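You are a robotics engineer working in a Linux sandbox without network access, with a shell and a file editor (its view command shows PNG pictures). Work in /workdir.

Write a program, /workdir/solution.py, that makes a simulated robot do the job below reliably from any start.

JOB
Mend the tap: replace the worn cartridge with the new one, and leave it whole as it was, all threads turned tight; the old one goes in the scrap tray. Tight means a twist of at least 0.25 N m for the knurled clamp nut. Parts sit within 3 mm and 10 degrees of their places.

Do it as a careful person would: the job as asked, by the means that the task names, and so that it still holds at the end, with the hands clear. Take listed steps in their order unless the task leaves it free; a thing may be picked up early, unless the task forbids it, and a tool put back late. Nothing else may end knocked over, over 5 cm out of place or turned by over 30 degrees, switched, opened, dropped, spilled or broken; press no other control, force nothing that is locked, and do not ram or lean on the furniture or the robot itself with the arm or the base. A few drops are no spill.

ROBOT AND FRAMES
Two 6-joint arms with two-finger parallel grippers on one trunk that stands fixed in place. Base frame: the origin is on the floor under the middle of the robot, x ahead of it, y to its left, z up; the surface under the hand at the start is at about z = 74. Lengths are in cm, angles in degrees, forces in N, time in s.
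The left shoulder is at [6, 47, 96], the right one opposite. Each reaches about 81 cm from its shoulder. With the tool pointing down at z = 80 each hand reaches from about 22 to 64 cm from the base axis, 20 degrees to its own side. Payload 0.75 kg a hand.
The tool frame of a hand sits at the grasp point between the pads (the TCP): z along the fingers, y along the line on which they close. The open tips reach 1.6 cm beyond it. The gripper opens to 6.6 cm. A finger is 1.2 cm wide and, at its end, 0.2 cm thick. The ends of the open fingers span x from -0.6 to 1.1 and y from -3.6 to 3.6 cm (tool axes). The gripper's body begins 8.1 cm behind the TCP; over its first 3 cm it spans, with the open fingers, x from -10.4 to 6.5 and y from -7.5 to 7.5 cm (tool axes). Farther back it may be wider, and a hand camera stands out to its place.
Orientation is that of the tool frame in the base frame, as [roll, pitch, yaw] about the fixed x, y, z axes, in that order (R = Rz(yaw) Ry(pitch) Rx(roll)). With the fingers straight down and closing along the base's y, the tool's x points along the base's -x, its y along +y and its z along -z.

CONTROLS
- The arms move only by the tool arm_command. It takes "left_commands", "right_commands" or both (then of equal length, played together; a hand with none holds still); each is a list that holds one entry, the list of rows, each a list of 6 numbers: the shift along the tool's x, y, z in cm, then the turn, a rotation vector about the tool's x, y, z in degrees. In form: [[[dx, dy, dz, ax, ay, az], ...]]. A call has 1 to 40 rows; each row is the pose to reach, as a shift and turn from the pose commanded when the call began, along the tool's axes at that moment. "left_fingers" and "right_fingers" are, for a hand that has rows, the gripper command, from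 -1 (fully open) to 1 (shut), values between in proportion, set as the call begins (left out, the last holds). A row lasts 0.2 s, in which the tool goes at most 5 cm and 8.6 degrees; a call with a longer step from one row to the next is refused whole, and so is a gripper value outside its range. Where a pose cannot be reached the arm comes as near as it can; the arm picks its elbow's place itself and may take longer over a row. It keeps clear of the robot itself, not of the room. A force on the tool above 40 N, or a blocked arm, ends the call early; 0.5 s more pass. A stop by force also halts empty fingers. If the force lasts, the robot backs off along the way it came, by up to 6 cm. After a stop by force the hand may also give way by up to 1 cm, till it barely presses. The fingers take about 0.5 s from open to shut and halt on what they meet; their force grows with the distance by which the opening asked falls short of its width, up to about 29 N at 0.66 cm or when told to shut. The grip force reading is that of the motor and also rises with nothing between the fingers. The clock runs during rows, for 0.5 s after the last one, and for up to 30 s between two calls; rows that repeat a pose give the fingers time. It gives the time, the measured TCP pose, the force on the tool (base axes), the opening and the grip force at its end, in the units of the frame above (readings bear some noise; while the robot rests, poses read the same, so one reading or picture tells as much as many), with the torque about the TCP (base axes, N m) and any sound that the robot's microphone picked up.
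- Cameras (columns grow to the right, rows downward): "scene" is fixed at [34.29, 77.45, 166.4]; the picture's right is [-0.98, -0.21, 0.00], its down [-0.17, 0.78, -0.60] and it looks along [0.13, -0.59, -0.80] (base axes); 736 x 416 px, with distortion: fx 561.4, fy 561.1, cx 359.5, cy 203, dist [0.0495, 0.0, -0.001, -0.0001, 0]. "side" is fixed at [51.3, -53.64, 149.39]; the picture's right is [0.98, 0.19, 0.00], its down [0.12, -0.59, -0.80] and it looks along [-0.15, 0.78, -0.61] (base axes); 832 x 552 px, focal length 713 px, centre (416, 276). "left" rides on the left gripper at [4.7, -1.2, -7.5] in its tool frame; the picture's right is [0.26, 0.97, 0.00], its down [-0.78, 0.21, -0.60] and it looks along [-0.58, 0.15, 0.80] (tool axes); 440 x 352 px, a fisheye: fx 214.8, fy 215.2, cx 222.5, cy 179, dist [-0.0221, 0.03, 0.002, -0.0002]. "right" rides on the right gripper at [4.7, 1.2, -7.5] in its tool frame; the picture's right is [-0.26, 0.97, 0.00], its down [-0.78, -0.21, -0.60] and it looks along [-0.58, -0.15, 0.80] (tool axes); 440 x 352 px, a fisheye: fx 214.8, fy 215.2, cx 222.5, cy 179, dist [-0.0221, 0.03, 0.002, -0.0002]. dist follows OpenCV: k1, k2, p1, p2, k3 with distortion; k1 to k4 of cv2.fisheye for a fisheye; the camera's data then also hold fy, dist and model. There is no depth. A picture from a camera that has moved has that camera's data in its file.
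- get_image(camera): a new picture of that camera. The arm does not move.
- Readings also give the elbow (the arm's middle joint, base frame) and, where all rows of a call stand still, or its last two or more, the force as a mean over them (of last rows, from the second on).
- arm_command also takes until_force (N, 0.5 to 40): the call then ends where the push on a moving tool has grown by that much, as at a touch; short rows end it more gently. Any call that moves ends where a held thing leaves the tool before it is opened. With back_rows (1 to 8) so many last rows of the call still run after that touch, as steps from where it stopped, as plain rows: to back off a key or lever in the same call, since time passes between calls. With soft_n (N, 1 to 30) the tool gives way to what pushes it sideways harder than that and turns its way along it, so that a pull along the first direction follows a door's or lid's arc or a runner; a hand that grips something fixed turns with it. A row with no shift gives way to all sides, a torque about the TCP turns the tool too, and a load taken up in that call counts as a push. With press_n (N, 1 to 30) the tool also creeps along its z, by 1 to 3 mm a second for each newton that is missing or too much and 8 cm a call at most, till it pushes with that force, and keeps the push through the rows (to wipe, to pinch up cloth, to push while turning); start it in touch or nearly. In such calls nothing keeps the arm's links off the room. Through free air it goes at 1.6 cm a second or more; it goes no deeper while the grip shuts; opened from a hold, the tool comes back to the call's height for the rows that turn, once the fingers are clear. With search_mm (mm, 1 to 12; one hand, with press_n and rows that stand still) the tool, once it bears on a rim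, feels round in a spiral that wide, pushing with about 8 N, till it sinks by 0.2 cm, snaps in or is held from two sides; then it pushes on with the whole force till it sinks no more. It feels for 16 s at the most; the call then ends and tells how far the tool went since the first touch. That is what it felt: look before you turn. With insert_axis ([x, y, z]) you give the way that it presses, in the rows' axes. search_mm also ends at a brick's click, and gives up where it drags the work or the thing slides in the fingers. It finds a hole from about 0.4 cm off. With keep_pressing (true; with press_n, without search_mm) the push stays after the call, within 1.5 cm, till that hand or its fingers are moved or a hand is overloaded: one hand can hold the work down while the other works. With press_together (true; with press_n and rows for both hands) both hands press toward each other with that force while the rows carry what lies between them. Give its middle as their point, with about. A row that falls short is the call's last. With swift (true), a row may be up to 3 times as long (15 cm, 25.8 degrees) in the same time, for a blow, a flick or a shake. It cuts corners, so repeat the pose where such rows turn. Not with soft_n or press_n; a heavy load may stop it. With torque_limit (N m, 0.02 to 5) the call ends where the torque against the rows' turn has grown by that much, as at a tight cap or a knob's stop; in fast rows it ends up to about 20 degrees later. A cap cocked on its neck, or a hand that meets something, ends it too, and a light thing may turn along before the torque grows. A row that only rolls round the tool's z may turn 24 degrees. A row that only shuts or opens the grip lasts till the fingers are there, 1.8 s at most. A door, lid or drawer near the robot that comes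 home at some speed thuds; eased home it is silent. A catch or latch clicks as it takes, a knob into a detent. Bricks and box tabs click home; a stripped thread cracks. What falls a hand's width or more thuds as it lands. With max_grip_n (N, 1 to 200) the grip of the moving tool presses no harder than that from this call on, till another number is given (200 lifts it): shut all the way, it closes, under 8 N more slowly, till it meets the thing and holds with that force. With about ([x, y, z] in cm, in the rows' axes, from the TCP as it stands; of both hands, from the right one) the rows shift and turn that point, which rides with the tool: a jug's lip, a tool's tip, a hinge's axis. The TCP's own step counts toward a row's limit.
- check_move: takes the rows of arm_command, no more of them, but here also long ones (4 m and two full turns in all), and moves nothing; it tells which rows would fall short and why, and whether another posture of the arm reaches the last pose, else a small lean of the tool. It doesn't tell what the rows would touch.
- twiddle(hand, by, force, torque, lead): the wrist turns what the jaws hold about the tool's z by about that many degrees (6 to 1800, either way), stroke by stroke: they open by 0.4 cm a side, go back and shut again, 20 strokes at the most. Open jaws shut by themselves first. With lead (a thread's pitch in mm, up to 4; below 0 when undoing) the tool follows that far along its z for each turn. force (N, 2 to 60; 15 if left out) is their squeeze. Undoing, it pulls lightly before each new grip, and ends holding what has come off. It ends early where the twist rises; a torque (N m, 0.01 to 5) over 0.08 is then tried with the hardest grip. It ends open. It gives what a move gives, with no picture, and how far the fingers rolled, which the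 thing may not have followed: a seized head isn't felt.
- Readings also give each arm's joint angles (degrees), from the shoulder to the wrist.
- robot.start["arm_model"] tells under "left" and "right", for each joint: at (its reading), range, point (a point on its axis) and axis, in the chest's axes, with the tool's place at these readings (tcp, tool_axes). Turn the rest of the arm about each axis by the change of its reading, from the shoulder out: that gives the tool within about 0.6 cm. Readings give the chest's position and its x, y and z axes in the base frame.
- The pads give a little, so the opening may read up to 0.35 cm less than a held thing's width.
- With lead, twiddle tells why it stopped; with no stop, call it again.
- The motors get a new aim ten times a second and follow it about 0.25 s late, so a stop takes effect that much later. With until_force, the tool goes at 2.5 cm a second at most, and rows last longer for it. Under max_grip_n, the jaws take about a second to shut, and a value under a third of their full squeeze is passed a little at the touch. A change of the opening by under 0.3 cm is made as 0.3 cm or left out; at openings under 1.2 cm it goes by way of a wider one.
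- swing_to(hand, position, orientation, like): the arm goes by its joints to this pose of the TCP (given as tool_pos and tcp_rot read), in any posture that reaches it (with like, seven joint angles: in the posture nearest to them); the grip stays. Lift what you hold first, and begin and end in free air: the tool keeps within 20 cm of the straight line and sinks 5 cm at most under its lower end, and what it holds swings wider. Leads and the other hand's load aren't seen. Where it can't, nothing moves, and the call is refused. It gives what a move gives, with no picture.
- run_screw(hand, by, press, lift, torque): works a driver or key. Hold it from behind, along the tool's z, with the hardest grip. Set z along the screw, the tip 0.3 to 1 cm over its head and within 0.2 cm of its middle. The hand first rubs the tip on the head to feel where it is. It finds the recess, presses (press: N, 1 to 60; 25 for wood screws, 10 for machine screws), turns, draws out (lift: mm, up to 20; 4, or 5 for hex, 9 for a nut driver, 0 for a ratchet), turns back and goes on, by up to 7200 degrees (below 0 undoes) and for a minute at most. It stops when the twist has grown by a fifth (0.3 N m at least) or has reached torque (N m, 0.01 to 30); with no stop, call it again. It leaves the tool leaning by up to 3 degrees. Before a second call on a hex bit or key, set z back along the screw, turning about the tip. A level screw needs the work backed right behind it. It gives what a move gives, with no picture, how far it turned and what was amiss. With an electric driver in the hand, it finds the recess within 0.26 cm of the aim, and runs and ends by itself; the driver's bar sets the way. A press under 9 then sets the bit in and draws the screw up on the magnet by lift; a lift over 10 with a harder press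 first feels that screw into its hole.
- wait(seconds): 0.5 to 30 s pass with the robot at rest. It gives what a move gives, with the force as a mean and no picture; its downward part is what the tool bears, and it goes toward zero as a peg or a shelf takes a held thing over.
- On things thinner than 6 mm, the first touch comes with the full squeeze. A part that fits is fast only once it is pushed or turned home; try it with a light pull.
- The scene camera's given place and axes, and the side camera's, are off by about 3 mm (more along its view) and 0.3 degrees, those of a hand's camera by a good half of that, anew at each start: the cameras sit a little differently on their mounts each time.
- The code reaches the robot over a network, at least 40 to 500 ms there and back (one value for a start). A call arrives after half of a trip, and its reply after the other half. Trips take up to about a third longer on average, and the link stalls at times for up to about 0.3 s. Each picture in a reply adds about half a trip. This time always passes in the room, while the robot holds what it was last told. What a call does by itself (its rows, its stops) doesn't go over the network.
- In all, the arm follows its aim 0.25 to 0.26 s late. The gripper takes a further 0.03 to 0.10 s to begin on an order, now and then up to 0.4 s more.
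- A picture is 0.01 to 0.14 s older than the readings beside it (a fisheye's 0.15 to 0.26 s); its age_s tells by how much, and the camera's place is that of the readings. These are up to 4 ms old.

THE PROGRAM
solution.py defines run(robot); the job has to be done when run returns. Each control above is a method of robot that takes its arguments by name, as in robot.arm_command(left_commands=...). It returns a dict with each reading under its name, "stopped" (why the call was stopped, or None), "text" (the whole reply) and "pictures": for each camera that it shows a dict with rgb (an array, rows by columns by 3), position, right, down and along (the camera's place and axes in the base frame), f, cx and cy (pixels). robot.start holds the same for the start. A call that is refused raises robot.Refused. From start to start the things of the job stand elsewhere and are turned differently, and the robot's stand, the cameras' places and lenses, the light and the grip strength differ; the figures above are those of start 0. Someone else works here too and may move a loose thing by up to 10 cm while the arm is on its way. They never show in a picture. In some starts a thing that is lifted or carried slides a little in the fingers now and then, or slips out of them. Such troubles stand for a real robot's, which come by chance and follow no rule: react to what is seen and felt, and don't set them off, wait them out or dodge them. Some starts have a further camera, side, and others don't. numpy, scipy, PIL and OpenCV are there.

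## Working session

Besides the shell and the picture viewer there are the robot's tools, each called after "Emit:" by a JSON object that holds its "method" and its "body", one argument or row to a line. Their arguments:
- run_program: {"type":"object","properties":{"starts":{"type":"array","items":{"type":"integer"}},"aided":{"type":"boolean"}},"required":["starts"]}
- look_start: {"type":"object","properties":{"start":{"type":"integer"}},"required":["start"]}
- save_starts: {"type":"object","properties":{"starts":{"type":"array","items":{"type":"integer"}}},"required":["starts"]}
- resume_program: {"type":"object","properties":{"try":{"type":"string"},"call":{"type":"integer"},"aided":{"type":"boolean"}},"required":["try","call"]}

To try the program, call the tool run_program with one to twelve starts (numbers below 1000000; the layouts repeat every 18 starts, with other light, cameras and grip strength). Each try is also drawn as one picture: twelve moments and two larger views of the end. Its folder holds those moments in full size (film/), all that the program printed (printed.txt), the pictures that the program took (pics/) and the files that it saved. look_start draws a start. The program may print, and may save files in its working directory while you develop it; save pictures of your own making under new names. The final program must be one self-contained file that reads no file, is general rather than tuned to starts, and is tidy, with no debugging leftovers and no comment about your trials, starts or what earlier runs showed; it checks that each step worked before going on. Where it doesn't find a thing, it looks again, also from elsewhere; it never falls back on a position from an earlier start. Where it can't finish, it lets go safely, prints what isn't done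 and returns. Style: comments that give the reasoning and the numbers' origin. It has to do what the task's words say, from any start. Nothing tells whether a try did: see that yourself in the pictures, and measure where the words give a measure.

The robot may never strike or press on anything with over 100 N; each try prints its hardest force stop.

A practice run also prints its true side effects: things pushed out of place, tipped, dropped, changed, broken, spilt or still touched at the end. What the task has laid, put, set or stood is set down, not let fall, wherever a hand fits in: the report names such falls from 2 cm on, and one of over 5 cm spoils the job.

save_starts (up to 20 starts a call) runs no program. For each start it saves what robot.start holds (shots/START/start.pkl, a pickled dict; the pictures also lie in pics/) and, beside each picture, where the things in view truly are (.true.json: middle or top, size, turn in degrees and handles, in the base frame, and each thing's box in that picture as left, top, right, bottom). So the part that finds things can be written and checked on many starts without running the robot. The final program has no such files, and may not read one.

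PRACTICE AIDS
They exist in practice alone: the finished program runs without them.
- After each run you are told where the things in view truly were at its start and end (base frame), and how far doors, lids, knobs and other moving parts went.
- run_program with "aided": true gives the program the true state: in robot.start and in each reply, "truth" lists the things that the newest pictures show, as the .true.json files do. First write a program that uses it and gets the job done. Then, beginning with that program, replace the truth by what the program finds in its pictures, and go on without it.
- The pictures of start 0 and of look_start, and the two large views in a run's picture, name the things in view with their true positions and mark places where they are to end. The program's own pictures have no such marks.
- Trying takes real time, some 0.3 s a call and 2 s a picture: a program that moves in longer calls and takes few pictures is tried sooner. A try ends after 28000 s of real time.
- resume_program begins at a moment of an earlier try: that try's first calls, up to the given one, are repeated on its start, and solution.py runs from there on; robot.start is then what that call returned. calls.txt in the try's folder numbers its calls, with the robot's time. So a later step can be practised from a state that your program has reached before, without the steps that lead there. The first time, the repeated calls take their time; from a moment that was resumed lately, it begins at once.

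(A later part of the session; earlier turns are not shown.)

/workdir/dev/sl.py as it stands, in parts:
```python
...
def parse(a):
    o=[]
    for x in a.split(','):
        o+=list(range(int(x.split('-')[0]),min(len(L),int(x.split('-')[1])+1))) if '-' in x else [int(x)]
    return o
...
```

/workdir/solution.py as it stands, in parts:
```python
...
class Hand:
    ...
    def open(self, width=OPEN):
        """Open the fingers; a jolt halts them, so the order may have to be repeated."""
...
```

Emit:
{"method": "run_program", "body": {
  "starts": [94,96,99,100,101,104,105,90],
  "aided": true
}}

```text
start 94: the program ran to its end; ended at 792 s after 415 calls; force stops 0; side effects: none; picture: runs/051_start94/film.png
truly, at the start (base frame, cm): new cartridge middle [39.7, -3.1, 77.6], turned 104.0 degrees; chrome shroud middle [49.0, 15.0, 87.0], turned -90.0 degrees; tap lever middle [52.6, 15.0, 90.2], turned -90.0 degrees; mixer scrap top [52.0, -6.2, 74.4], turned 140.0 degrees; scrap tray middle [52.0, -6.2, 75.2], turned 140.0 degrees
truly, at the end (base frame, cm): new cartridge middle [48.9, 15.0, 86.9], turned -93.0 degrees; chrome shroud middle [49.0, 15.0, 87.0], turned -83.0 degrees; tap lever middle [52.5, 15.0, 90.2], turned -91.0 degrees; worn cartridge middle [52.3, -5.6, 78.0], turned 142.0 degrees; mixer scrap top [52.0, -6.2, 74.4], turned 140.0 degrees
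The tap is mended, and the worn cartridge is in the scrap tray.

start 96: the program ran to its end; ended at 740 s after 402 calls; force stops 0; side effects: none; picture: runs/051_start96/film.png
truly, at the start (base frame, cm): new cartridge middle [54.3, 4.8, 77.6], turned -84.0 degrees; chrome shroud middle [49.0, 25.0, 87.0], turned -90.0 degrees; tap lever middle [52.6, 25.0, 90.2], turned -90.0 degrees; mixer scrap top [45.3, -6.5, 74.4], turned -152.0 degrees; scrap tray middle [45.3, -6.5, 75.2], turned -152.0 degrees
truly, at the end (base frame, cm): new cartridge middle [48.9, 25.0, 86.9], turned -90.0 degrees; chrome shroud middle [49.0, 25.0, 87.0], turned -92.0 degrees; tap lever middle [52.6, 25.0, 90.2], turned -90.0 degrees; worn cartridge middle [45.9, -5.8, 78.0], turned 147.0 degrees; mixer scrap top [45.3, -6.5, 74.4], turned -152.0 degrees
The tap is mended, and the worn cartridge is in the scrap tray.

start 99: the program ran to its end; ended at 919 s after 422 calls; force stops 0; side effects: none; picture: runs/051_start99/film.png
truly, at the start (base frame, cm): new cartridge middle [46.9, -19.4, 77.6], turned -151.0 degrees; chrome shroud middle [49.0, 15.0, 87.0], turned -90.0 degrees; tap lever middle [52.6, 15.0, 90.2], turned -90.0 degrees; mixer scrap top [49.6, -5.9, 74.4], turned 120.0 degrees; scrap tray middle [49.6, -5.9, 75.2], turned 120.0 degrees
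truly, at the end (base frame, cm): new cartridge middle [48.9, 15.0, 86.9], turned -92.0 degrees; chrome shroud middle [49.0, 15.0, 87.0], turned -84.0 degrees; tap lever middle [52.5, 14.9, 90.2], turned -91.0 degrees; worn cartridge middle [50.1, -5.2, 78.0], turned 147.0 degrees; mixer scrap top [49.6, -5.9, 74.4], turned 120.0 degrees
The tap is mended, and the worn cartridge is in the scrap tray.

start 100: the program ran to its end; ended at 992 s after 418 calls; force stops 0; side effects: none; picture: runs/051_start100/film.png
truly, at the start (base frame, cm): new cartridge middle [55.1, -5.8, 77.6], turned -132.0 degrees; chrome shroud middle [49.0, 15.0, 87.0], turned -90.0 degrees; tap lever middle [52.6, 15.0, 90.2], turned -90.0 degrees; mixer scrap top [54.4, -19.0, 74.4], turned -94.0 degrees; scrap tray middle [54.4, -19.0, 75.2], turned -94.0 degrees
truly, at the end (base frame, cm): chrome shroud middle [49.0, 15.0, 87.0], turned -84.0 degrees; tap lever middle [52.6, 15.0, 90.2], turned -91.0 degrees; worn cartridge middle [54.9, -18.7, 78.0], turned 129.0 degrees; mixer scrap top [54.4, -19.0, 74.4], turned -94.0 degrees
The tap is mended, and the worn cartridge is in the scrap tray.

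start 101: the program ran to its end; ended at 834 s after 400 calls; force stops 0; side effects: none; picture: runs/051_start101/film.png
truly, at the start (base frame, cm): new cartridge middle [58.3, 11.7, 77.6], turned -111.0 degrees; chrome shroud middle [49.0, 25.0, 87.0], turned -90.0 degrees; tap lever middle [52.6, 25.0, 90.2], turned -90.0 degrees; mixer scrap top [47.0, -2.1, 74.4], turned -79.0 degrees; scrap tray middle [47.0, -2.1, 75.2], turned -79.0 degrees
truly, at the end (base frame, cm): new cartridge middle [48.9, 25.0, 86.9], turned -89.0 degrees; chrome shroud middle [49.0, 25.0, 87.0], turned -93.0 degrees; tap lever middle [52.5, 25.0, 90.2], turned -91.0 degrees; worn cartridge middle [48.0, -2.7, 78.0], turned 162.0 degrees; mixer scrap top [47.0, -2.1, 74.4], turned -79.0 degrees
The tap is mended, and the worn cartridge is in the scrap tray.

start 104: the program ran to its end; ended at 896 s after 379 calls; force stops 0; side effects: none; picture: runs/051_start104/film.png
truly, at the start (base frame, cm): new cartridge middle [42.0, 5.2, 77.6], turned 106.0 degrees; chrome shroud middle [49.0, 20.0, 87.0], turned -90.0 degrees; tap lever middle [52.6, 20.0, 90.2], turned -90.0 degrees; mixer scrap top [56.3, 1.4, 74.4], turned -34.0 degrees; scrap tray middle [56.3, 1.4, 75.2], turned -34.0 degrees
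truly, at the end (base frame, cm): new cartridge middle [48.9, 20.0, 86.9], turned -90.0 degrees; chrome shroud middle [49.0, 20.0, 87.1], turned -92.0 degrees; tap lever middle [52.6, 20.0, 90.3], turned -90.0 degrees; worn cartridge middle [57.2, 1.2, 78.0], turned 140.0 degrees; mixer scrap top [56.3, 1.4, 74.4], turned -34.0 degrees
The tap is mended, and the worn cartridge is in the scrap tray.

start 105: the program ran to its end; ended at 369 s after 174 calls; force stops 0; side effects: none; picture: runs/051_start105/film.png
truly, at the start (base frame, cm): new cartridge middle [40.1, 6.0, 77.6], turned 96.0 degrees; chrome shroud middle [54.0, 25.0, 87.0], turned -90.0 degrees; tap lever middle [57.6, 25.0, 90.2], turned -90.0 degrees; mixer scrap top [52.1, 4.1, 74.4], turned 174.0 degrees; scrap tray middle [52.1, 4.1, 75.2], turned 174.0 degrees
truly, at the end (base frame, cm): new cartridge middle [40.1, 6.0, 77.6], turned 96.0 degrees; chrome shroud middle [54.0, 25.0, 87.0], turned -90.0 degrees; tap lever middle [68.3, 28.9, 75.6], turned 93.0 degrees; worn cartridge middle [53.9, 25.0, 86.9], turned -90.0 degrees; mixer scrap top [52.1, 4.1, 74.4], turned 174.0 degrees
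the lever slipped; trying again
the lever is not on the tap; trying again
Stopped: the lever has fallen out of reach.  Not done: taking off the lever, taking off the shroud, taking off

start 90: the program ran to its end; ended at 745 s after 386 calls; force stops 0; side effects: none; picture: runs/051_start90/film.png
truly, at the start (base frame, cm): new cartridge middle [35.6, -4.1, 77.6], turned 40.0 degrees; chrome shroud middle [49.0, 25.0, 87.0], turned -90.0 degrees; tap lever middle [52.6, 25.0, 90.2], turned -90.0 degrees; mixer scrap top [37.2, 12.4, 74.4], turned -74.0 degrees
truly, at the end (base frame, cm): new cartridge middle [48.9, 25.0, 86.9], turned -90.0 degrees; chrome shroud middle [49.0, 25.0, 87.0], turned -93.0 degrees; tap lever middle [52.5, 24.9, 90.2], turned -91.0 degrees; worn cartridge middle [37.3, 12.7, 78.0], turned 160.0 degrees; mixer scrap top [37.2, 12.4, 74.4], turned -74.0 degrees
The tap is mended, and the worn cartridge is in the scrap tray.
```

```bash
cd /workdir; cut -c1-200 runs/051_start105/trace.txt | head -90; grep -h gauge runs/051_*/trace.txt; grep -h -A2 "^> take_off pressure" runs/051_*/trace.txt | grep -v "^[>-]" | cut -c1-150
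```

```text
> survey n 0 t 0 wall 0
    tray [52.48  3.34 74.  ] T [52.1, 4.1] y174 t0 z74.0
> take_off lever n 20 t 50 wall 84
    fit 6 lever q 0.78 [54.32 24.56 88.98] d [-0.01 -0.07  0.08] tilt 0.1 yaw 0.6 T [57.6, 25.0] y-90 t0 z88.9
    grip left 0 calls 6 w 4.07 j6 28 held [0.14 0.01 2.11] F [ 2.  -1.3  3. ]
   STOP 30 stopped in row 10 (left hand): the held thing left the tool
    press 30 up  4s d [-0.08  0.03  3.48] F [ 3.5 -0.2  1.5] | anchored d [-0.12  0.06 -0.11] F [ 0.5 -0.4 -0.8] foot  w 0.0
the lever slipped; trying again
> recover lever n 31 t 75 wall 110
> take_off lever n 33 t 77 wall 112
    fit 7 lever q 0.00 [54.32 24.63 89.6 ] d [0. 0. 0.] tilt 0.0 yaw 0.6 T [68.3, 28.9] y93 t90 z72.8
    fit 7 lever q 0.00 [54.32 24.96 90.95] d [0. 0. 0.] tilt 18.0 yaw 0.0 T [68.3, 28.9] y93 t90 z72.8
    fit 7 lever q 0.00 [54.16 24.92 90.95] d [0. 0. 0.] tilt 18.0 yaw 1.2 T [68.3, 28.9] y93 t90 z72.8
    fit 7 lever q 0.00 [54.04 24.8  90.95] d [0. 0. 0.] tilt 18.0 yaw 1.3 T [68.3, 28.9] y93 t90 z72.8
    fit 7 lever q 0.00 [53.99 24.63 90.95] d [0. 0. 0.] tilt 18.0 yaw 0.0 T [68.3, 28.9] y93 t90 z72.8
    fit 7 lever q 0.00 [54.04 24.46 90.95] d [0. 0. 0.] tilt 18.0 yaw -1.3 T [68.3, 28.9] y93 t90 z72.8
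    fit 7 lever q 0.00 [54.16 24.34 90.95] d [0. 0. 0.] tilt 18.0 yaw -1.2 T [68.3, 28.9] y93 t90 z72.8
    fit 7 lever q 0.00 [54.32 24.3  90.95] d [0. 0. 0.] tilt 18.0 yaw -0.0 T [68.3, 28.9] y93 t90 z72.8
    fit 7 lever q 0.00 [54.49 24.34 90.95] d [0. 0. 0.] tilt 18.0 yaw 1.2 T [68.3, 28.9] y93 t90 z72.8
    fit 7 lever q 0.00 [54.61 24.46 90.95] d [0. 0. 0.] tilt 18.0 yaw 1.3 T [68.3, 28.9] y93 t90 z72.8
    fit 7 lever q 0.00 [54.66 24.63 90.95] d [0. 0. 0.] tilt 18.0 yaw 0.0 T [68.3, 28.9] y93 t90 z72.8
    fit 7 lever q 0.00 [54.61 24.8  90.95] d [0. 0. 0.] tilt 18.0 yaw -1.3 T [68.3, 28.9] y93 t90 z72.8
    fit 7 lever q 0.00 [54.49 24.92 90.95] d [0. 0. 0.] tilt 18.0 yaw -1.2 T [68.3, 28.9] y93 t90 z72.8
    fit 7 lever q 0.00 [54.32 25.25 91.1 ] d [0. 0. 0.] tilt 35.0 yaw 0.0 T [68.3, 28.9] y93 t90 z72.8
    fit 7 lever q 0.00 [54.01 25.17 91.1 ] d [0. 0. 0.] tilt 35.0 yaw 4.7 T [68.3, 28.9] y93 t90 z72.8
    fit 7 lever q 0.00 [53.79 24.94 91.1 ] d [0. 0. 0.] tilt 35.0 yaw 5.2 T [68.3, 28.9] y93 t90 z72.8
    fit 7 lever q 0.00 [53.71 24.63 91.1 ] d [0. 0. 0.] tilt 35.0 yaw 0.0 T [68.3, 28.9] y93 t90 z72.8
    fit 7 lever q 0.00 [53.79 24.32 91.1 ] d [0. 0. 0.] tilt 35.0 yaw -5.2 T [68.3, 28.9] y93 t90 z72.8
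    fit 7 lever q 0.00 [54.01 24.09 91.1 ] d [0. 0. 0.] tilt 35.0 yaw -4.7 T [68.3, 28.9] y93 t90 z72.8
    fit 7 lever q 0.00 [54.32 24.01 91.1 ] d [0. 0. 0.] tilt 35.0 yaw -0.0 T [68.3, 28.9] y93 t90 z72.8
    fit 7 lever q 0.00 [54.63 24.09 91.1 ] d [0. 0. 0.] tilt 35.0 yaw 4.7 T [68.3, 28.9] y93 t90 z72.8
    fit 7 lever q 0.00 [54.86 24.32 91.1 ] d [0. 0. 0.] tilt 35.0 yaw 5.2 T [68.3, 28.9] y93 t90 z72.8
    fit 7 lever q 0.00 [54.94 24.63 91.1 ] d [0. 0. 0.] tilt 35.0 yaw 0.0 T [68.3, 28.9] y93 t90 z72.8
    fit 7 lever q 0.00 [54.86 24.94 91.1 ] d [0. 0. 0.] tilt 35.0 yaw -5.2 T [68.3, 28.9] y93 t90 z72.8
    fit 7 lever q 0.00 [54.63 25.17 91.1 ] d [0. 0. 0.] tilt 35.0 yaw -4.7 T [68.3, 28.9] y93 t90 z72.8
    fit 8 lever q 0.00 [54.32 24.63 89.6 ] d [0. 0. 0.] tilt 0.0 yaw 0.6 T [68.3, 28.9] y93 t90 z72.8
    fit 8 lever q 0.00 [54.32 24.96 90.95] d [0. 0. 0.] tilt 18.0 yaw 0.0 T [68.3, 28.9] y93 t90 z72.8
    fit 8 lever q 0.00 [54.16 24.92 90.95] d [0. 0. 0.] tilt 18.0 yaw 1.2 T [68.3, 28.9] y93 t90 z72.8
    fit 8 lever q 0.00 [54.04 24.8  90.95] d [0. 0. 0.] tilt 18.0 yaw 1.3 T [68.3, 28.9] y93 t90 z72.8
    fit 8 lever q 0.00 [53.99 24.63 90.95] d [0. 0. 0.] tilt 18.0 yaw 0.0 T [68.3, 28.9] y93 t90 z72.8
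    fit 8 lever q 0.00 [54.04 24.46 90.95] d [0. 0. 0.] tilt 18.0 yaw -1.3 T [68.3, 28.9] y93 t90 z72.8
    fit 8 lever q 0.00 [54.16 24.34 90.95] d [0. 0. 0.] tilt 18.0 yaw -1.2 T [68.3, 28.9] y93 t90 z72.8
    fit 8 lever q 0.00 [54.32 24.3  90.95] d [0. 0. 0.] tilt 18.0 yaw -0.0 T [68.3, 28.9] y93 t90 z72.8
    fit 8 lever q 0.00 [54.49 24.34 90.95] d [0. 0. 0.] tilt 18.0 yaw 1.2 T [68.3, 28.9] y93 t90 z72.8
    fit 8 lever q 0.00 [54.61 24.46 90.95] d [0. 0. 0.] tilt 18.0 yaw 1.3 T [68.3, 28.9] y93 t90 z72.8
    fit 8 lever q 0.00 [54.66 24.63 90.95] d [0. 0. 0.] tilt 18.0 yaw 0.0 T [68.3, 28.9] y93 t90 z72.8
    fit 8 lever q 0.00 [54.61 24.8  90.95] d [0. 0. 0.] tilt 18.0 yaw -1.3 T [68.3, 28.9] y93 t90 z72.8
    fit 8 lever q 0.00 [54.49 24.92 90.95] d [0. 0. 0.] tilt 18.0 yaw -1.2 T [68.3, 28.9] y93 t90 z72.8
    fit 8 lever q 0.00 [54.32 25.25 91.1 ] d [0. 0. 0.] tilt 35.0 yaw 0.0 T [68.3, 28.9] y93 t90 z72.8
    fit 8 lever q 0.00 [54.01 25.17 91.1 ] d [0. 0. 0.] tilt 35.0 yaw 4.7 T [68.3, 28.9] y93 t90 z72.8
    fit 8 lever q 0.00 [53.79 24.94 91.1 ] d [0. 0. 0.] tilt 35.0 yaw 5.2 T [68.3, 28.9] y93 t90 z72.8
    fit 8 lever q 0.00 [53.71 24.63 91.1 ] d [0. 0. 0.] tilt 35.0 yaw 0.0 T [68.3, 28.9] y93 t90 z72.8
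    fit 8 lever q 0.00 [53.79 24.32 91.1 ] d [0. 0. 0.] tilt 35.0 yaw -5.2 T [68.3, 28.9] y93 t90 z72.8
    fit 8 lever q 0.00 [54.01 24.09 91.1 ] d [0. 0. 0.] tilt 35.0 yaw -4.7 T [68.3, 28.9] y93 t90 z72.8
    fit 8 lever q 0.00 [54.32 24.01 91.1 ] d [0. 0. 0.] tilt 35.0 yaw -0.0 T [68.3, 28.9] y93 t90 z72.8
    fit 8 lever q 0.00 [54.63 24.09 91.1 ] d [0. 0. 0.] tilt 35.0 yaw 4.7 T [68.3, 28.9] y93 t90 z72.8
    fit 8 lever q 0.00 [54.86 24.32 91.1 ] d [0. 0. 0.] tilt 35.0 yaw 5.2 T [68.3, 28.9] y93 t90 z72.8
    fit 8 lever q 0.00 [54.94 24.63 91.1 ] d [0. 0. 0.] tilt 35.0 yaw 0.0 T [68.3, 28.9] y93 t90 z72.8
    fit 8 lever q 0.00 [54.86 24.94 91.1 ] d [0. 0. 0.] tilt 35.0 yaw -5.2 T [68.3, 28.9] y93 t90 z72.8
    fit 8 lever q 0.00 [54.63 25.17 91.1 ] d [0. 0. 0.] tilt 35.0 yaw -4.7 T [68.3, 28.9] y93 t90 z72.8
    fit 9 lever q 0.00 [54.32 24.63 89.6 ] d [0. 0. 0.] tilt 0.0 yaw 0.6 T [68.3, 28.9] y93 t90 z72.8
    fit 9 lever q 0.00 [54.32 24.96 90.95] d [0. 0. 0.] tilt 18.0 yaw 0.0 T [68.3, 28.9] y93 t90 z72.8
    fit 9 lever q 0.00 [54.16 24.92 90.95] d [0. 0. 0.] tilt 18.0 yaw 1.2 T [68.3, 28.9] y93 t90 z72.8
    fit 9 lever q 0.00 [54.04 24.8  90.95] d [0. 0. 0.] tilt 18.0 yaw 1.3 T [68.3, 28.9] y93 t90 z72.8
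    fit 9 lever q 0.00 [53.99 24.63 90.95] d [0. 0. 0.] tilt 18.0 yaw 0.0 T [68.3, 28.9] y93 t90 z72.8
    fit 9 lever q 0.00 [54.04 24.46 90.95] d [0. 0. 0.] tilt 18.0 yaw -1.3 T [68.3, 28.9] y93 t90 z72.8
    fit 9 lever q 0.00 [54.16 24.34 90.95] d [0. 0. 0.] tilt 18.0 yaw -1.2 T [68.3, 28.9] y93 t90 z72.8
    fit 9 lever q 0.00 [54.32 24.3  90.95] d [0. 0. 0.] tilt 18.0 yaw -0.0 T [68.3, 28.9] y93 t90 z72.8
    fit 9 lever q 0.00 [54.49 24.34 90.95] d [0. 0. 0.] tilt 18.0 yaw 1.2 T [68.3, 28.9] y93 t90 z72.8
    fit 9 lever q 0.00 [54.61 24.46 90.95] d [0. 0. 0.] tilt 18.0 yaw 1.3 T [68.3, 28.9] y93 t90 z72.8
    fit 9 lever q 0.00 [54.66 24.63 90.95] d [0. 0. 0.] tilt 18.0 yaw 0.0 T [68.3, 28.9] y93 t90 z72.8
    fit 9 lever q 0.00 [54.61 24.8  90.95] d [0. 0. 0.] tilt 18.0 yaw -1.3 T [68.3, 28.9] y93 t90 z72.8
    fit 9 lever q 0.00 [54.49 24.92 90.95] d [0. 0. 0.] tilt 18.0 yaw -1.2 T [68.3, 28.9] y93 t90 z72.8
    fit 9 lever q 0.00 [54.32 25.25 91.1 ] d [0. 0. 0.] tilt 35.0 yaw 0.0 T [68.3, 28.9] y93 t90 z72.8
    fit 9 lever q 0.00 [54.01 25.17 91.1 ] d [0. 0. 0.] tilt 35.0 yaw 4.7 T [68.3, 28.9] y93 t90 z72.8
    fit 9 lever q 0.00 [53.79 24.94 91.1 ] d [0. 0. 0.] tilt 35.0 yaw 5.2 T [68.3, 28.9] y93 t90 z72.8
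    fit 9 lever q 0.00 [53.71 24.63 91.1 ] d [0. 0. 0.] tilt 35.0 yaw 0.0 T [68.3, 28.9] y93 t90 z72.8
    fit 9 lever q 0.00 [53.79 24.32 91.1 ] d [0. 0. 0.] tilt 35.0 yaw -5.2 T [68.3, 28.9] y93 t90 z72.8
    fit 9 lever q 0.00 [54.01 24.09 91.1 ] d [0. 0. 0.] tilt 35.0 yaw -4.7 T [68.3, 28.9] y93 t90 z72.8
    fit 9 lever q 0.00 [54.32 24.01 91.1 ] d [0. 0. 0.] tilt 35.0 yaw -0.0 T [68.3, 28.9] y93 t90 z72.8
    fit 9 lever q 0.00 [54.63 24.09 91.1 ] d [0. 0. 0.] tilt 35.0 yaw 4.7 T [68.3, 28.9] y93 t90 z72.8
    fit 9 lever q 0.00 [54.86 24.32 91.1 ] d [0. 0. 0.] tilt 35.0 yaw 5.2 T [68.3, 28.9] y93 t90 z72.8
    fit 9 lever q 0.00 [54.94 24.63 91.1 ] d [0. 0. 0.] tilt 35.0 yaw 0.0 T [68.3, 28.9] y93 t90 z72.8
    fit 9 lever q 0.00 [54.86 24.94 91.1 ] d [0. 0. 0.] tilt 35.0 yaw -5.2 T [68.3, 28.9] y93 t90 z72.8
    fit 9 lever q 0.00 [54.63 25.17 91.1 ] d [0. 0. 0.] tilt 35.0 yaw -4.7 T [68.3, 28.9] y93 t90 z72.8
the lever is not on the tap; trying again
> recover lever n 39 t 83 wall 123
> retrieve lever n 39 t 83 wall 123
> seek lever n 39 t 83 wall 123
    fit 10 lever q 0.00 [54.32 24.63 74.  ] d [0. 0. 0.] tilt 0.0 yaw 0.0 T [68.3, 28.9] y93 t90 z72.8
    gauge shroud [-0.02  0.08 -0.06] -> [-0.01  0.02 -0.02]
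    gauge clamp nut [-0.01  0.    0.03] -> [-0.    0.    0.01]
    gauge shroud [-0.03  0.07 -0.07] -> [-0.01  0.02 -0.02]
    gauge clamp nut [-0.01 -0.01  0.07] -> [-0.    0.    0.02]
    gauge shroud [-0.03  0.06 -0.02] -> [-0.01  0.02 -0.01]
    gauge clamp nut [-0.03 -0.02  0.1 ] -> [-0.01 -0.    0.03]
    gauge shroud [-0.04 -0.06  0.19] -> [-0.01 -0.01  0.06]
    gauge clamp nut [-0.04 -0.01  0.08] -> [-0.01 -0.    0.02]
    gauge shroud [-0.02  0.08 -0.06] -> [-0.01  0.02 -0.02]
    gauge clamp nut [-0.02  0.03  0.11] -> [-0.    0.01  0.03]
    gauge shroud [-0.02  0.09  0.03] -> [-0.01  0.03  0.01]
    gauge clamp nut [-0.05 -0.01  0.1 ] -> [-0.01 -0.    0.03]
    gauge shroud [-0.03  0.13 -0.11] -> [-0.01  0.04 -0.03]
    gauge clamp nut [ 0.    0.05 -0.01] -> [ 0.    0.02 -0.  ]
    fit 16 pressure q 0.72 [48.93 14.65 86.79] d [-0.06 -0.05  0.19] tilt 0.3 yaw -0.0 T [49.0, 15.0] y-90 t0 z86.6
    grip left 0 calls 6 w 3.7 j6 90 held [ 0.32 -0.01  1.58] F [ 3.  -2.7  2.3]
    fit 16 pressure q 0.76 [49.12 25.42 86.68] d [-0.11  0.01  0.08] tilt 0.3 yaw -0.0 T [48.9, 25.0] y-93 t2 z86.6
    grip left 0 calls 6 w 3.66 j6 92 held [0.4  0.   1.95] F [1.2 0.5 6.5]
    fit 16 pressure q 0.76 [48.98 20.6  86.64] d [-0.1   0.02  0.04] tilt 0.5 yaw -0.0 T [48.9, 20.0] y-94 t1 z86.6
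    grip left 0 calls 6 w 3.7 j6 92 held [ 0.24 -0.01  1.7 ] F [-1.2 -0.2  1.5]
    fit 16 pressure q 0.76 [49.48 25.27 86.71] d [-0.07 -0.06  0.11] tilt 0.4 yaw -0.0 T [48.9, 25.0] y-91 t1 z86.6
    grip left 0 calls 6 w 3.69 j6 90 held [ 0.27 -0.01  1.96] F [-1.7  1.3  2.1]
    fit 16 pressure q 0.73 [48.64 15.41 86.69] d [-0.07 -0.02  0.09] tilt 0.4 yaw -0.0 T [49.0, 15.0] y-90 t0 z86.6
    grip left 0 calls 6 w 3.72 j6 88 held [ 0.26 -0.    1.6 ] F [ 2.8 -2.6  4.4]
    fit 16 pressure q 0.78 [48.39 25.39 86.69] d [-0.1   0.02  0.09] tilt 0.6 yaw -0.0 T [48.9, 25.1] y-94 t1 z86.6
    grip left 0 calls 6 w 3.69 j6 94 held [ 0.34 -0.    1.98] F [0.2 0.  2.4]
    fit 16 pressure q 0.81 [48.55 16.07 86.79] d [-0.11  0.03  0.19] tilt 0.5 yaw -0.0 T [48.9, 15.1] y-91 t1 z86.6
    grip left 0 calls 8 w 3.74 j6 90 held [ 0.2  -0.01  1.73] F [0.1 0.2 3.2]
```

View /workdir/runs/051_start105/film.png

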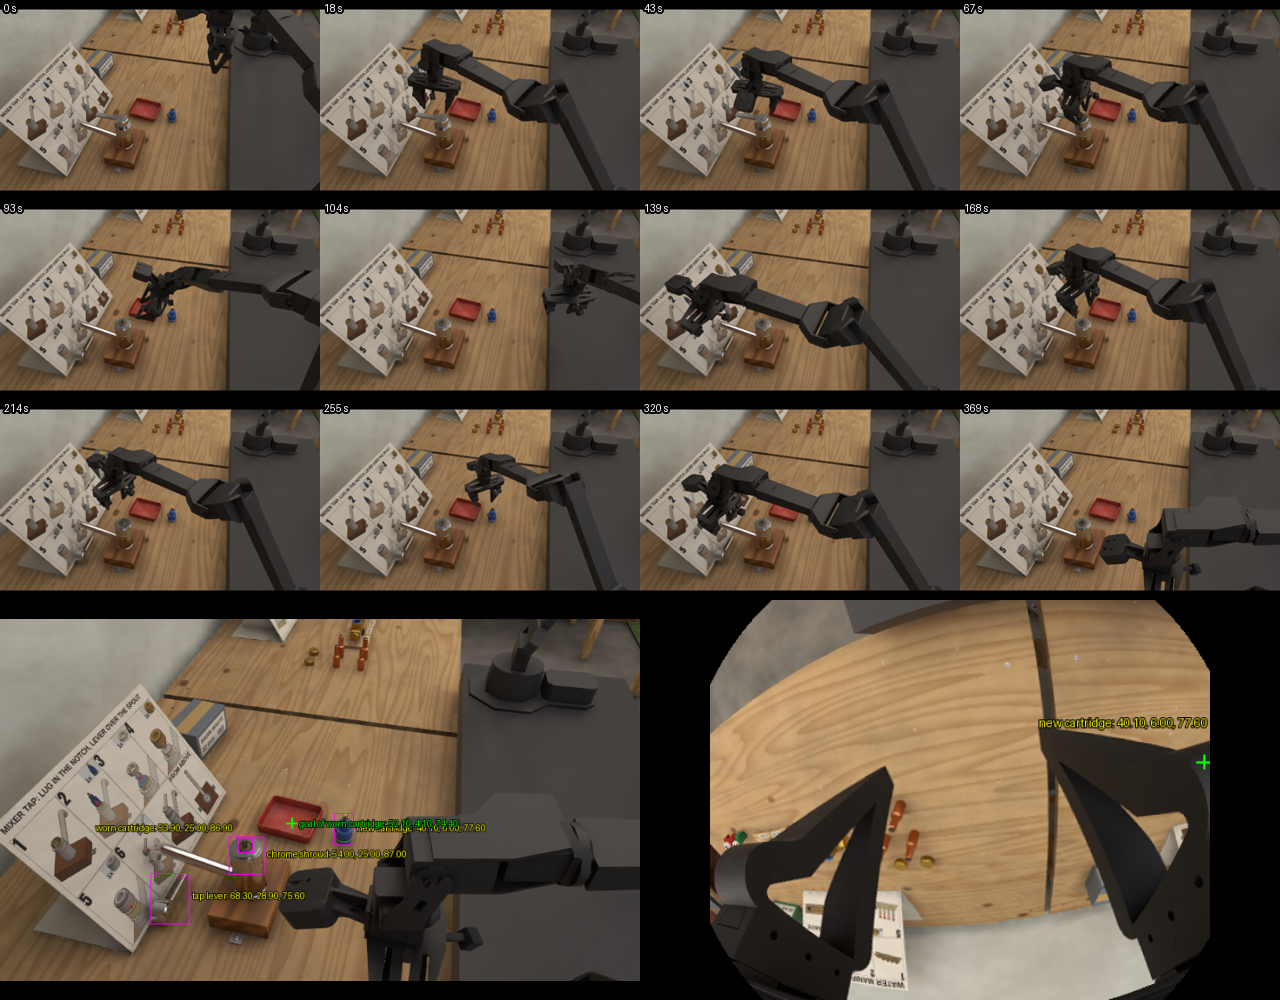

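```bash
cd /workdir/dev && cat mk.sh && ./mk.sh && wc -l ../solution.py && python -c "import ast;ast.parse(open('/workdir/solution.py').read())" && grep -n "truth\|trace\|open(" ../solution.py | head -20
```

```text
#!/bin/bash
# mk.sh extra.py ... : solution.py = src/*.py + extras
cd /workdir/dev; cat ../src/*.py "$@" > ../solution.py; python3 -m py_compile ../solution.py && wc -l ../solution.py
2104 ../solution.py
2104 ../solution.py
686:    def open(self, width=OPEN):
766:            self.open()
1658:        hand.open()
1718:        hand.open()
1813:        hand.open(min(part.width + 2.3, hand.OPEN))
1853:        hand.open(min(part.width + 2.3, hand.OPEN))
1855:        hand.open()
1861:        raiser.open()
1896:        giver.open()
1952:            hand.open()
1967:            hand.open()
1972:        hand.open()
```

```bash
cd /workdir; diff -r src dev/src_v11 && echo same
```

```text
same
```

```bash
cd /workdir && cp solution.py dev/solution_052.py && python -m pyflakes solution.py 2>&1 | head; grep -n -i "start [0-9]\|run [0-9]\|trial\|debug" solution.py | head
```

```text
python3.13: No module named pyflakes
```

Emit:
{"method": "run_program", "body": {
  "starts": [106,107,108,109,110,111,112,113,114,115,116,117]
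}}

```text
start 106: the program ran to its end; ended at 1222 s after 547 calls; force stops 0; side effects: none; picture: runs/052_start106/film.png
truly, at the start (base frame, cm): new cartridge middle [37.7, 3.1, 77.6], turned -140.0 degrees; chrome shroud middle [49.0, 15.0, 87.0], turned -90.0 degrees; tap lever middle [52.6, 15.0, 90.2], turned -90.0 degrees; mixer scrap top [54.5, -9.6, 74.4], turned -91.0 degrees; scrap tray middle [54.5, -9.6, 75.2], turned -91.0 degrees
truly, at the end (base frame, cm): new cartridge middle [48.9, 15.0, 86.9], turned -90.0 degrees; chrome shroud middle [49.0, 15.0, 87.0], turned -88.0 degrees; tap lever middle [52.6, 15.0, 90.2], turned -90.0 degrees; worn cartridge middle [55.2, -8.9, 78.0], turned 127.0 degrees; mixer scrap top [54.5, -9.6, 74.4], turned -91.0 degrees
the new cartridge slipped; trying again
something was in the way to the new cartridge; trying again
the new cartridge slipped; trying again
The tap is mended, and the worn cartridge is in the scrap tray.

start 107: the program ran to its end; ended at 786 s after 388 calls; force stops 0; side effects: none; picture: runs/052_start107/film.png
truly, at the start (base frame, cm): new cartridge middle [34.9, -3.4, 77.6], turned 121.0 degrees; chrome shroud middle [49.0, 15.0, 87.0], turned -90.0 degrees; tap lever middle [52.6, 15.0, 90.2], turned -90.0 degrees; mixer scrap top [53.8, -3.4, 74.4], turned -82.0 degrees; scrap tray middle [53.8, -3.4, 75.2], turned -82.0 degrees
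truly, at the end (base frame, cm): new cartridge middle [48.9, 15.0, 86.9], turned -91.0 degrees; chrome shroud middle [49.0, 15.0, 87.0], turned -85.0 degrees; tap lever middle [52.5, 14.9, 90.2], turned -92.0 degrees; worn cartridge middle [54.4, -2.6, 78.0], turned 169.0 degrees; mixer scrap top [53.8, -3.4, 74.4], turned -82.0 degrees
the worn cartridge slipped; trying again
The tap is mended, and the worn cartridge is in the scrap tray.

start 108: the program ran to its end; ended at 895 s after 381 calls; force stops 0; side effects: none; picture: runs/052_start108/film.png
truly, at the start (base frame, cm): new cartridge middle [35.6, -4.1, 77.6], turned 40.0 degrees; chrome shroud middle [49.0, 25.0, 87.0], turned -90.0 degrees; tap lever middle [52.6, 25.0, 90.2], turned -90.0 degrees; mixer scrap top [37.2, 12.4, 74.4], turned -74.0 degrees; scrap tray middle [37.2, 12.4, 75.2], turned -74.0 degrees
truly, at the end (base frame, cm): new cartridge middle [48.9, 25.0, 86.9], turned -92.0 degrees; chrome shroud middle [49.0, 25.0, 87.0], turned -94.0 degrees; tap lever middle [52.6, 24.9, 90.2], turned -91.0 degrees; worn cartridge middle [37.4, 12.5, 78.0], turned 161.0 degrees; mixer scrap top [37.2, 12.4, 74.4], turned -74.0 degrees
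The tap is mended, and the worn cartridge is in the scrap tray.

start 109: the program ran to its end; ended at 783 s after 389 calls; force stops 0; side effects: none; picture: runs/052_start109/film.png
truly, at the start (base frame, cm): new cartridge middle [45.5, 9.1, 77.6], turned -112.0 degrees; chrome shroud middle [54.0, 20.0, 87.0], turned -90.0 degrees; tap lever middle [57.6, 20.0, 90.2], turned -90.0 degrees; mixer scrap top [46.9, -8.2, 74.4], turned -70.0 degrees; scrap tray middle [46.9, -8.2, 75.2], turned -70.0 degrees
truly, at the end (base frame, cm): new cartridge middle [53.9, 20.0, 86.9], turned -86.0 degrees; chrome shroud middle [54.0, 20.0, 87.0], turned -92.0 degrees; tap lever middle [57.6, 19.9, 90.2], turned -91.0 degrees; worn cartridge middle [47.2, -7.6, 78.0], turned 145.0 degrees; mixer scrap top [46.9, -8.2, 74.4], turned -70.0 degrees
The tap is mended, and the worn cartridge is in the scrap tray.

start 110: the program ran to its end; ended at 754 s after 385 calls; force stops 0; side effects: none; picture: runs/052_start110/film.png
truly, at the start (base frame, cm): new cartridge middle [37.0, 0.7, 77.6], turned 47.0 degrees; chrome shroud middle [49.0, 25.0, 87.0], turned -90.0 degrees; tap lever middle [52.6, 25.0, 90.2], turned -90.0 degrees; mixer scrap top [47.9, -2.5, 74.4], turned 76.0 degrees; scrap tray middle [47.9, -2.5, 75.2], turned 76.0 degrees
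truly, at the end (base frame, cm): new cartridge middle [48.9, 25.0, 86.9], turned -91.0 degrees; chrome shroud middle [49.0, 25.0, 87.0], turned -93.0 degrees; tap lever middle [52.5, 25.0, 90.2], turned -90.0 degrees; worn cartridge middle [48.1, -2.5, 78.0], turned 157.0 degrees; mixer scrap top [47.9, -2.5, 74.4], turned 76.0 degrees
The tap is mended, and the worn cartridge is in the scrap tray.

start 111: the program ran to its end; ended at 929 s after 421 calls; force stops 0; side effects: none; picture: runs/052_start111/film.png
truly, at the start (base frame, cm): new cartridge middle [60.7, 5.7, 77.6], turned 14.0 degrees; chrome shroud middle [49.0, 20.0, 87.0], turned -90.0 degrees; tap lever middle [52.6, 20.0, 90.2], turned -90.0 degrees; mixer scrap top [41.4, -5.4, 74.4], turned -24.0 degrees; scrap tray middle [41.4, -5.4, 75.2], turned -24.0 degrees
truly, at the end (base frame, cm): new cartridge middle [48.9, 20.0, 86.9], turned -90.0 degrees; chrome shroud middle [49.0, 20.0, 87.0], turned -91.0 degrees; tap lever middle [52.6, 19.9, 90.2], turned -92.0 degrees; worn cartridge middle [41.6, -5.7, 78.0], turned 156.0 degrees; mixer scrap top [41.4, -5.4, 74.4], turned -24.0 degrees
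the worn cartridge slipped; trying again
the lever slipped; trying again
The tap is mended, and the worn cartridge is in the scrap tray.

start 112: the program ran to its end; ended at 847 s after 406 calls; force stops 0; side effects: none; picture: runs/052_start112/film.png
truly, at the start (base frame, cm): new cartridge middle [39.7, -3.1, 77.6], turned 104.0 degrees; chrome shroud middle [49.0, 15.0, 87.0], turned -90.0 degrees; tap lever middle [52.6, 15.0, 90.2], turned -90.0 degrees; mixer scrap top [52.0, -6.2, 74.4], turned 140.0 degrees; scrap tray middle [52.0, -6.2, 75.2], turned 140.0 degrees
truly, at the end (base frame, cm): new cartridge middle [48.9, 15.0, 86.9], turned -88.0 degrees; chrome shroud middle [49.0, 15.0, 87.0], turned -86.0 degrees; tap lever middle [52.6, 14.9, 90.2], turned -91.0 degrees; worn cartridge middle [52.9, -5.4, 78.0], turned 144.0 degrees; mixer scrap top [52.0, -6.2, 74.4], turned 140.0 degrees
The tap is mended, and the worn cartridge is in the scrap tray.

start 113: the program ran to its end; ended at 816 s after 407 calls; force stops 0; side effects: none; picture: runs/052_start113/film.png
truly, at the start (base frame, cm): new cartridge middle [58.1, -3.1, 77.6], turned 28.0 degrees; chrome shroud middle [49.0, 15.0, 87.0], turned -90.0 degrees; tap lever middle [52.6, 15.0, 90.2], turned -90.0 degrees; mixer scrap top [52.5, -20.4, 74.4], turned -103.0 degrees; scrap tray middle [52.5, -20.4, 75.2], turned -103.0 degrees
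truly, at the end (base frame, cm): new cartridge middle [48.9, 15.0, 86.9], turned -91.0 degrees; chrome shroud middle [49.0, 15.0, 87.0], turned -90.0 degrees; tap lever middle [52.6, 15.0, 90.2], turned -90.0 degrees; worn cartridge middle [53.3, -20.0, 78.0], turned 135.0 degrees; mixer scrap top [52.5, -20.4, 74.4], turned -103.0 degrees
The tap is mended, and the worn cartridge is in the scrap tray.

start 114: the program ran to its end; ended at 836 s after 421 calls; force stops 0; side effects: none; picture: runs/052_start114/film.png
truly, at the start (base frame, cm): new cartridge middle [54.3, 4.8, 77.6], turned -84.0 degrees; chrome shroud middle [49.0, 25.0, 87.0], turned -90.0 degrees; tap lever middle [52.6, 25.0, 90.2], turned -90.0 degrees; mixer scrap top [45.3, -6.5, 74.4], turned -152.0 degrees; scrap tray middle [45.3, -6.5, 75.2], turned -152.0 degrees
truly, at the end (base frame, cm): new cartridge middle [48.9, 25.0, 86.9], turned -87.0 degrees; chrome shroud middle [49.0, 25.0, 87.0], turned -92.0 degrees; tap lever middle [52.5, 25.0, 90.2], turned -90.0 degrees; worn cartridge middle [45.6, -6.0, 78.0], turned 150.0 degrees; mixer scrap top [45.3, -6.5, 74.4], turned -152.0 degrees
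the new cartridge was not gripped; trying again
The tap is mended, and the worn cartridge is in the scrap tray.

start 115: the program ran to its end; ended at 874 s after 450 calls; force stops 0; side effects: none; picture: runs/052_start115/film.png
truly, at the start (base frame, cm): new cartridge middle [47.9, -4.9, 77.6], turned -100.0 degrees; chrome shroud middle [49.0, 15.0, 87.0], turned -90.0 degrees; tap lever middle [52.6, 15.0, 90.2], turned -90.0 degrees; mixer scrap top [51.0, -17.6, 74.4], turned -101.0 degrees; scrap tray middle [51.0, -17.6, 75.2], turned -101.0 degrees
truly, at the end (base frame, cm): new cartridge middle [48.9, 15.0, 86.9], turned -89.0 degrees; chrome shroud middle [49.0, 15.0, 87.0], turned -89.0 degrees; tap lever middle [52.5, 15.0, 90.3], turned -91.0 degrees; worn cartridge middle [51.4, -17.1, 78.0], turned 135.0 degrees; mixer scrap top [51.0, -17.6, 74.4], turned -101.0 degrees
the new cartridge slipped; trying again
The tap is mended, and the worn cartridge is in the scrap tray.

start 116: the program ran to its end; ended at 356 s after 127 calls; force stops 0; side effects: none; picture: runs/052_start116/film.png
truly, at the start (base frame, cm): new cartridge middle [35.1, -2.9, 77.6], turned -114.0 degrees; chrome shroud middle [49.0, 15.0, 87.0], turned -90.0 degrees; tap lever middle [52.6, 15.0, 90.2], turned -90.0 degrees; mixer scrap top [63.5, -9.2, 74.4], turned -120.0 degrees
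truly, at the end (base frame, cm): new cartridge middle [35.1, -2.9, 77.6], turned -114.0 degrees; chrome shroud middle [49.0, 15.0, 87.0], turned -90.0 degrees; tap lever middle [51.5, 14.8, 87.7], turned -89.0 degrees; worn cartridge middle [48.9, 15.0, 86.9], turned -90.0 degrees; mixer scrap top [63.5, -9.2, 74.4], turned -120.0 degrees
the lever slipped; trying again
the lever is not on the tap; trying again
Stopped: the lever was not found.  Not done: taking off the lever, taking off the shroud, taking off the clamp nut, taking off the pressure ring, scrapping the worn cartridge, finding the notch, fitting the new cartridge, fitting the pressure ring, fitting the clamp nut, fitting the shroud, fitting the lever.

start 117: the program ran to its end; ended at 891 s after 422 calls; force stops 1, the hardest at 40 N; side effects: none; picture: runs/052_start117/film.png
truly, at the start (base frame, cm): new cartridge middle [46.9, -19.4, 77.6], turned -151.0 degrees; chrome shroud middle [49.0, 15.0, 87.0], turned -90.0 degrees; tap lever middle [52.6, 15.0, 90.2], turned -90.0 degrees; mixer scrap top [49.6, -5.9, 74.4], turned 120.0 degrees; scrap tray middle [49.6, -5.9, 75.2], turned 120.0 degrees
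truly, at the end (base frame, cm): new cartridge middle [48.9, 15.0, 86.9], turned -90.0 degrees; chrome shroud middle [49.0, 15.0, 87.0], turned -90.0 degrees; tap lever middle [52.6, 14.9, 90.2], turned -92.0 degrees; worn cartridge middle [50.3, -5.3, 78.0], turned 144.0 degrees; mixer scrap top [49.6, -5.9, 74.4], turned 120.0 degrees
the pressure ring was not gripped; trying again
The tap is mended, and the worn cartridge is in the scrap tray.
```

```bash
cd /workdir; cmp solution.py dev/solution_052.py && echo same; ls runs/052_start116 runs/052_start116/pics | head -80; cat runs/052_start116/printed.txt
```

```text
same
runs/052_start116:
calls.txt
film
film.png
pics
printed.txt
solution.py

runs/052_start116/pics:
000_left.json
000_left.png
000_right.json
000_right.png
000_scene.json
000_scene.png
000_side.json
000_side.png
005_scene.json
005_scene.png
008_left.json
008_left.png
012_left.json
012_left.png
016_left.json
016_left.png
020_left.json
020_left.png
024_left.json
024_left.png
028_left.json
028_left.png
031_left.json
031_left.png
035_left.json
035_left.png
050_left.json
050_left.png
053_left.json
053_left.png
056_left.json
056_left.png
060_left.json
060_left.png
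064_scene.json
064_scene.png
068_left.json
068_left.png
073_left.json
073_left.png
078_left.json
078_left.png
083_left.json
083_left.png
087_left.json
087_left.png
090_left.json
090_left.png
095_left.json
095_left.png
102_right.json
102_right.png
107_left.json
107_left.png
112_right.json
112_right.png
118_left.json
118_left.png
121_left.json
121_left.png
126_left.json
126_left.png
130_left.json
130_left.png
132_left.json
132_left.png
136_left.json
136_left.png
138_left.json
138_left.png
141_left.json
the lever slipped; trying again
the lever is not on the tap; trying again
Stopped: the lever was not found.  Not done: taking off the lever, taking off the shroud, taking off the clamp nut, taking off the pressure ring, scrapping the worn cartridge, finding the notch, fitting the new cartridge, fitting the pressure ring, fitting the clamp nut, fitting the shroud, fitting the lever.
```

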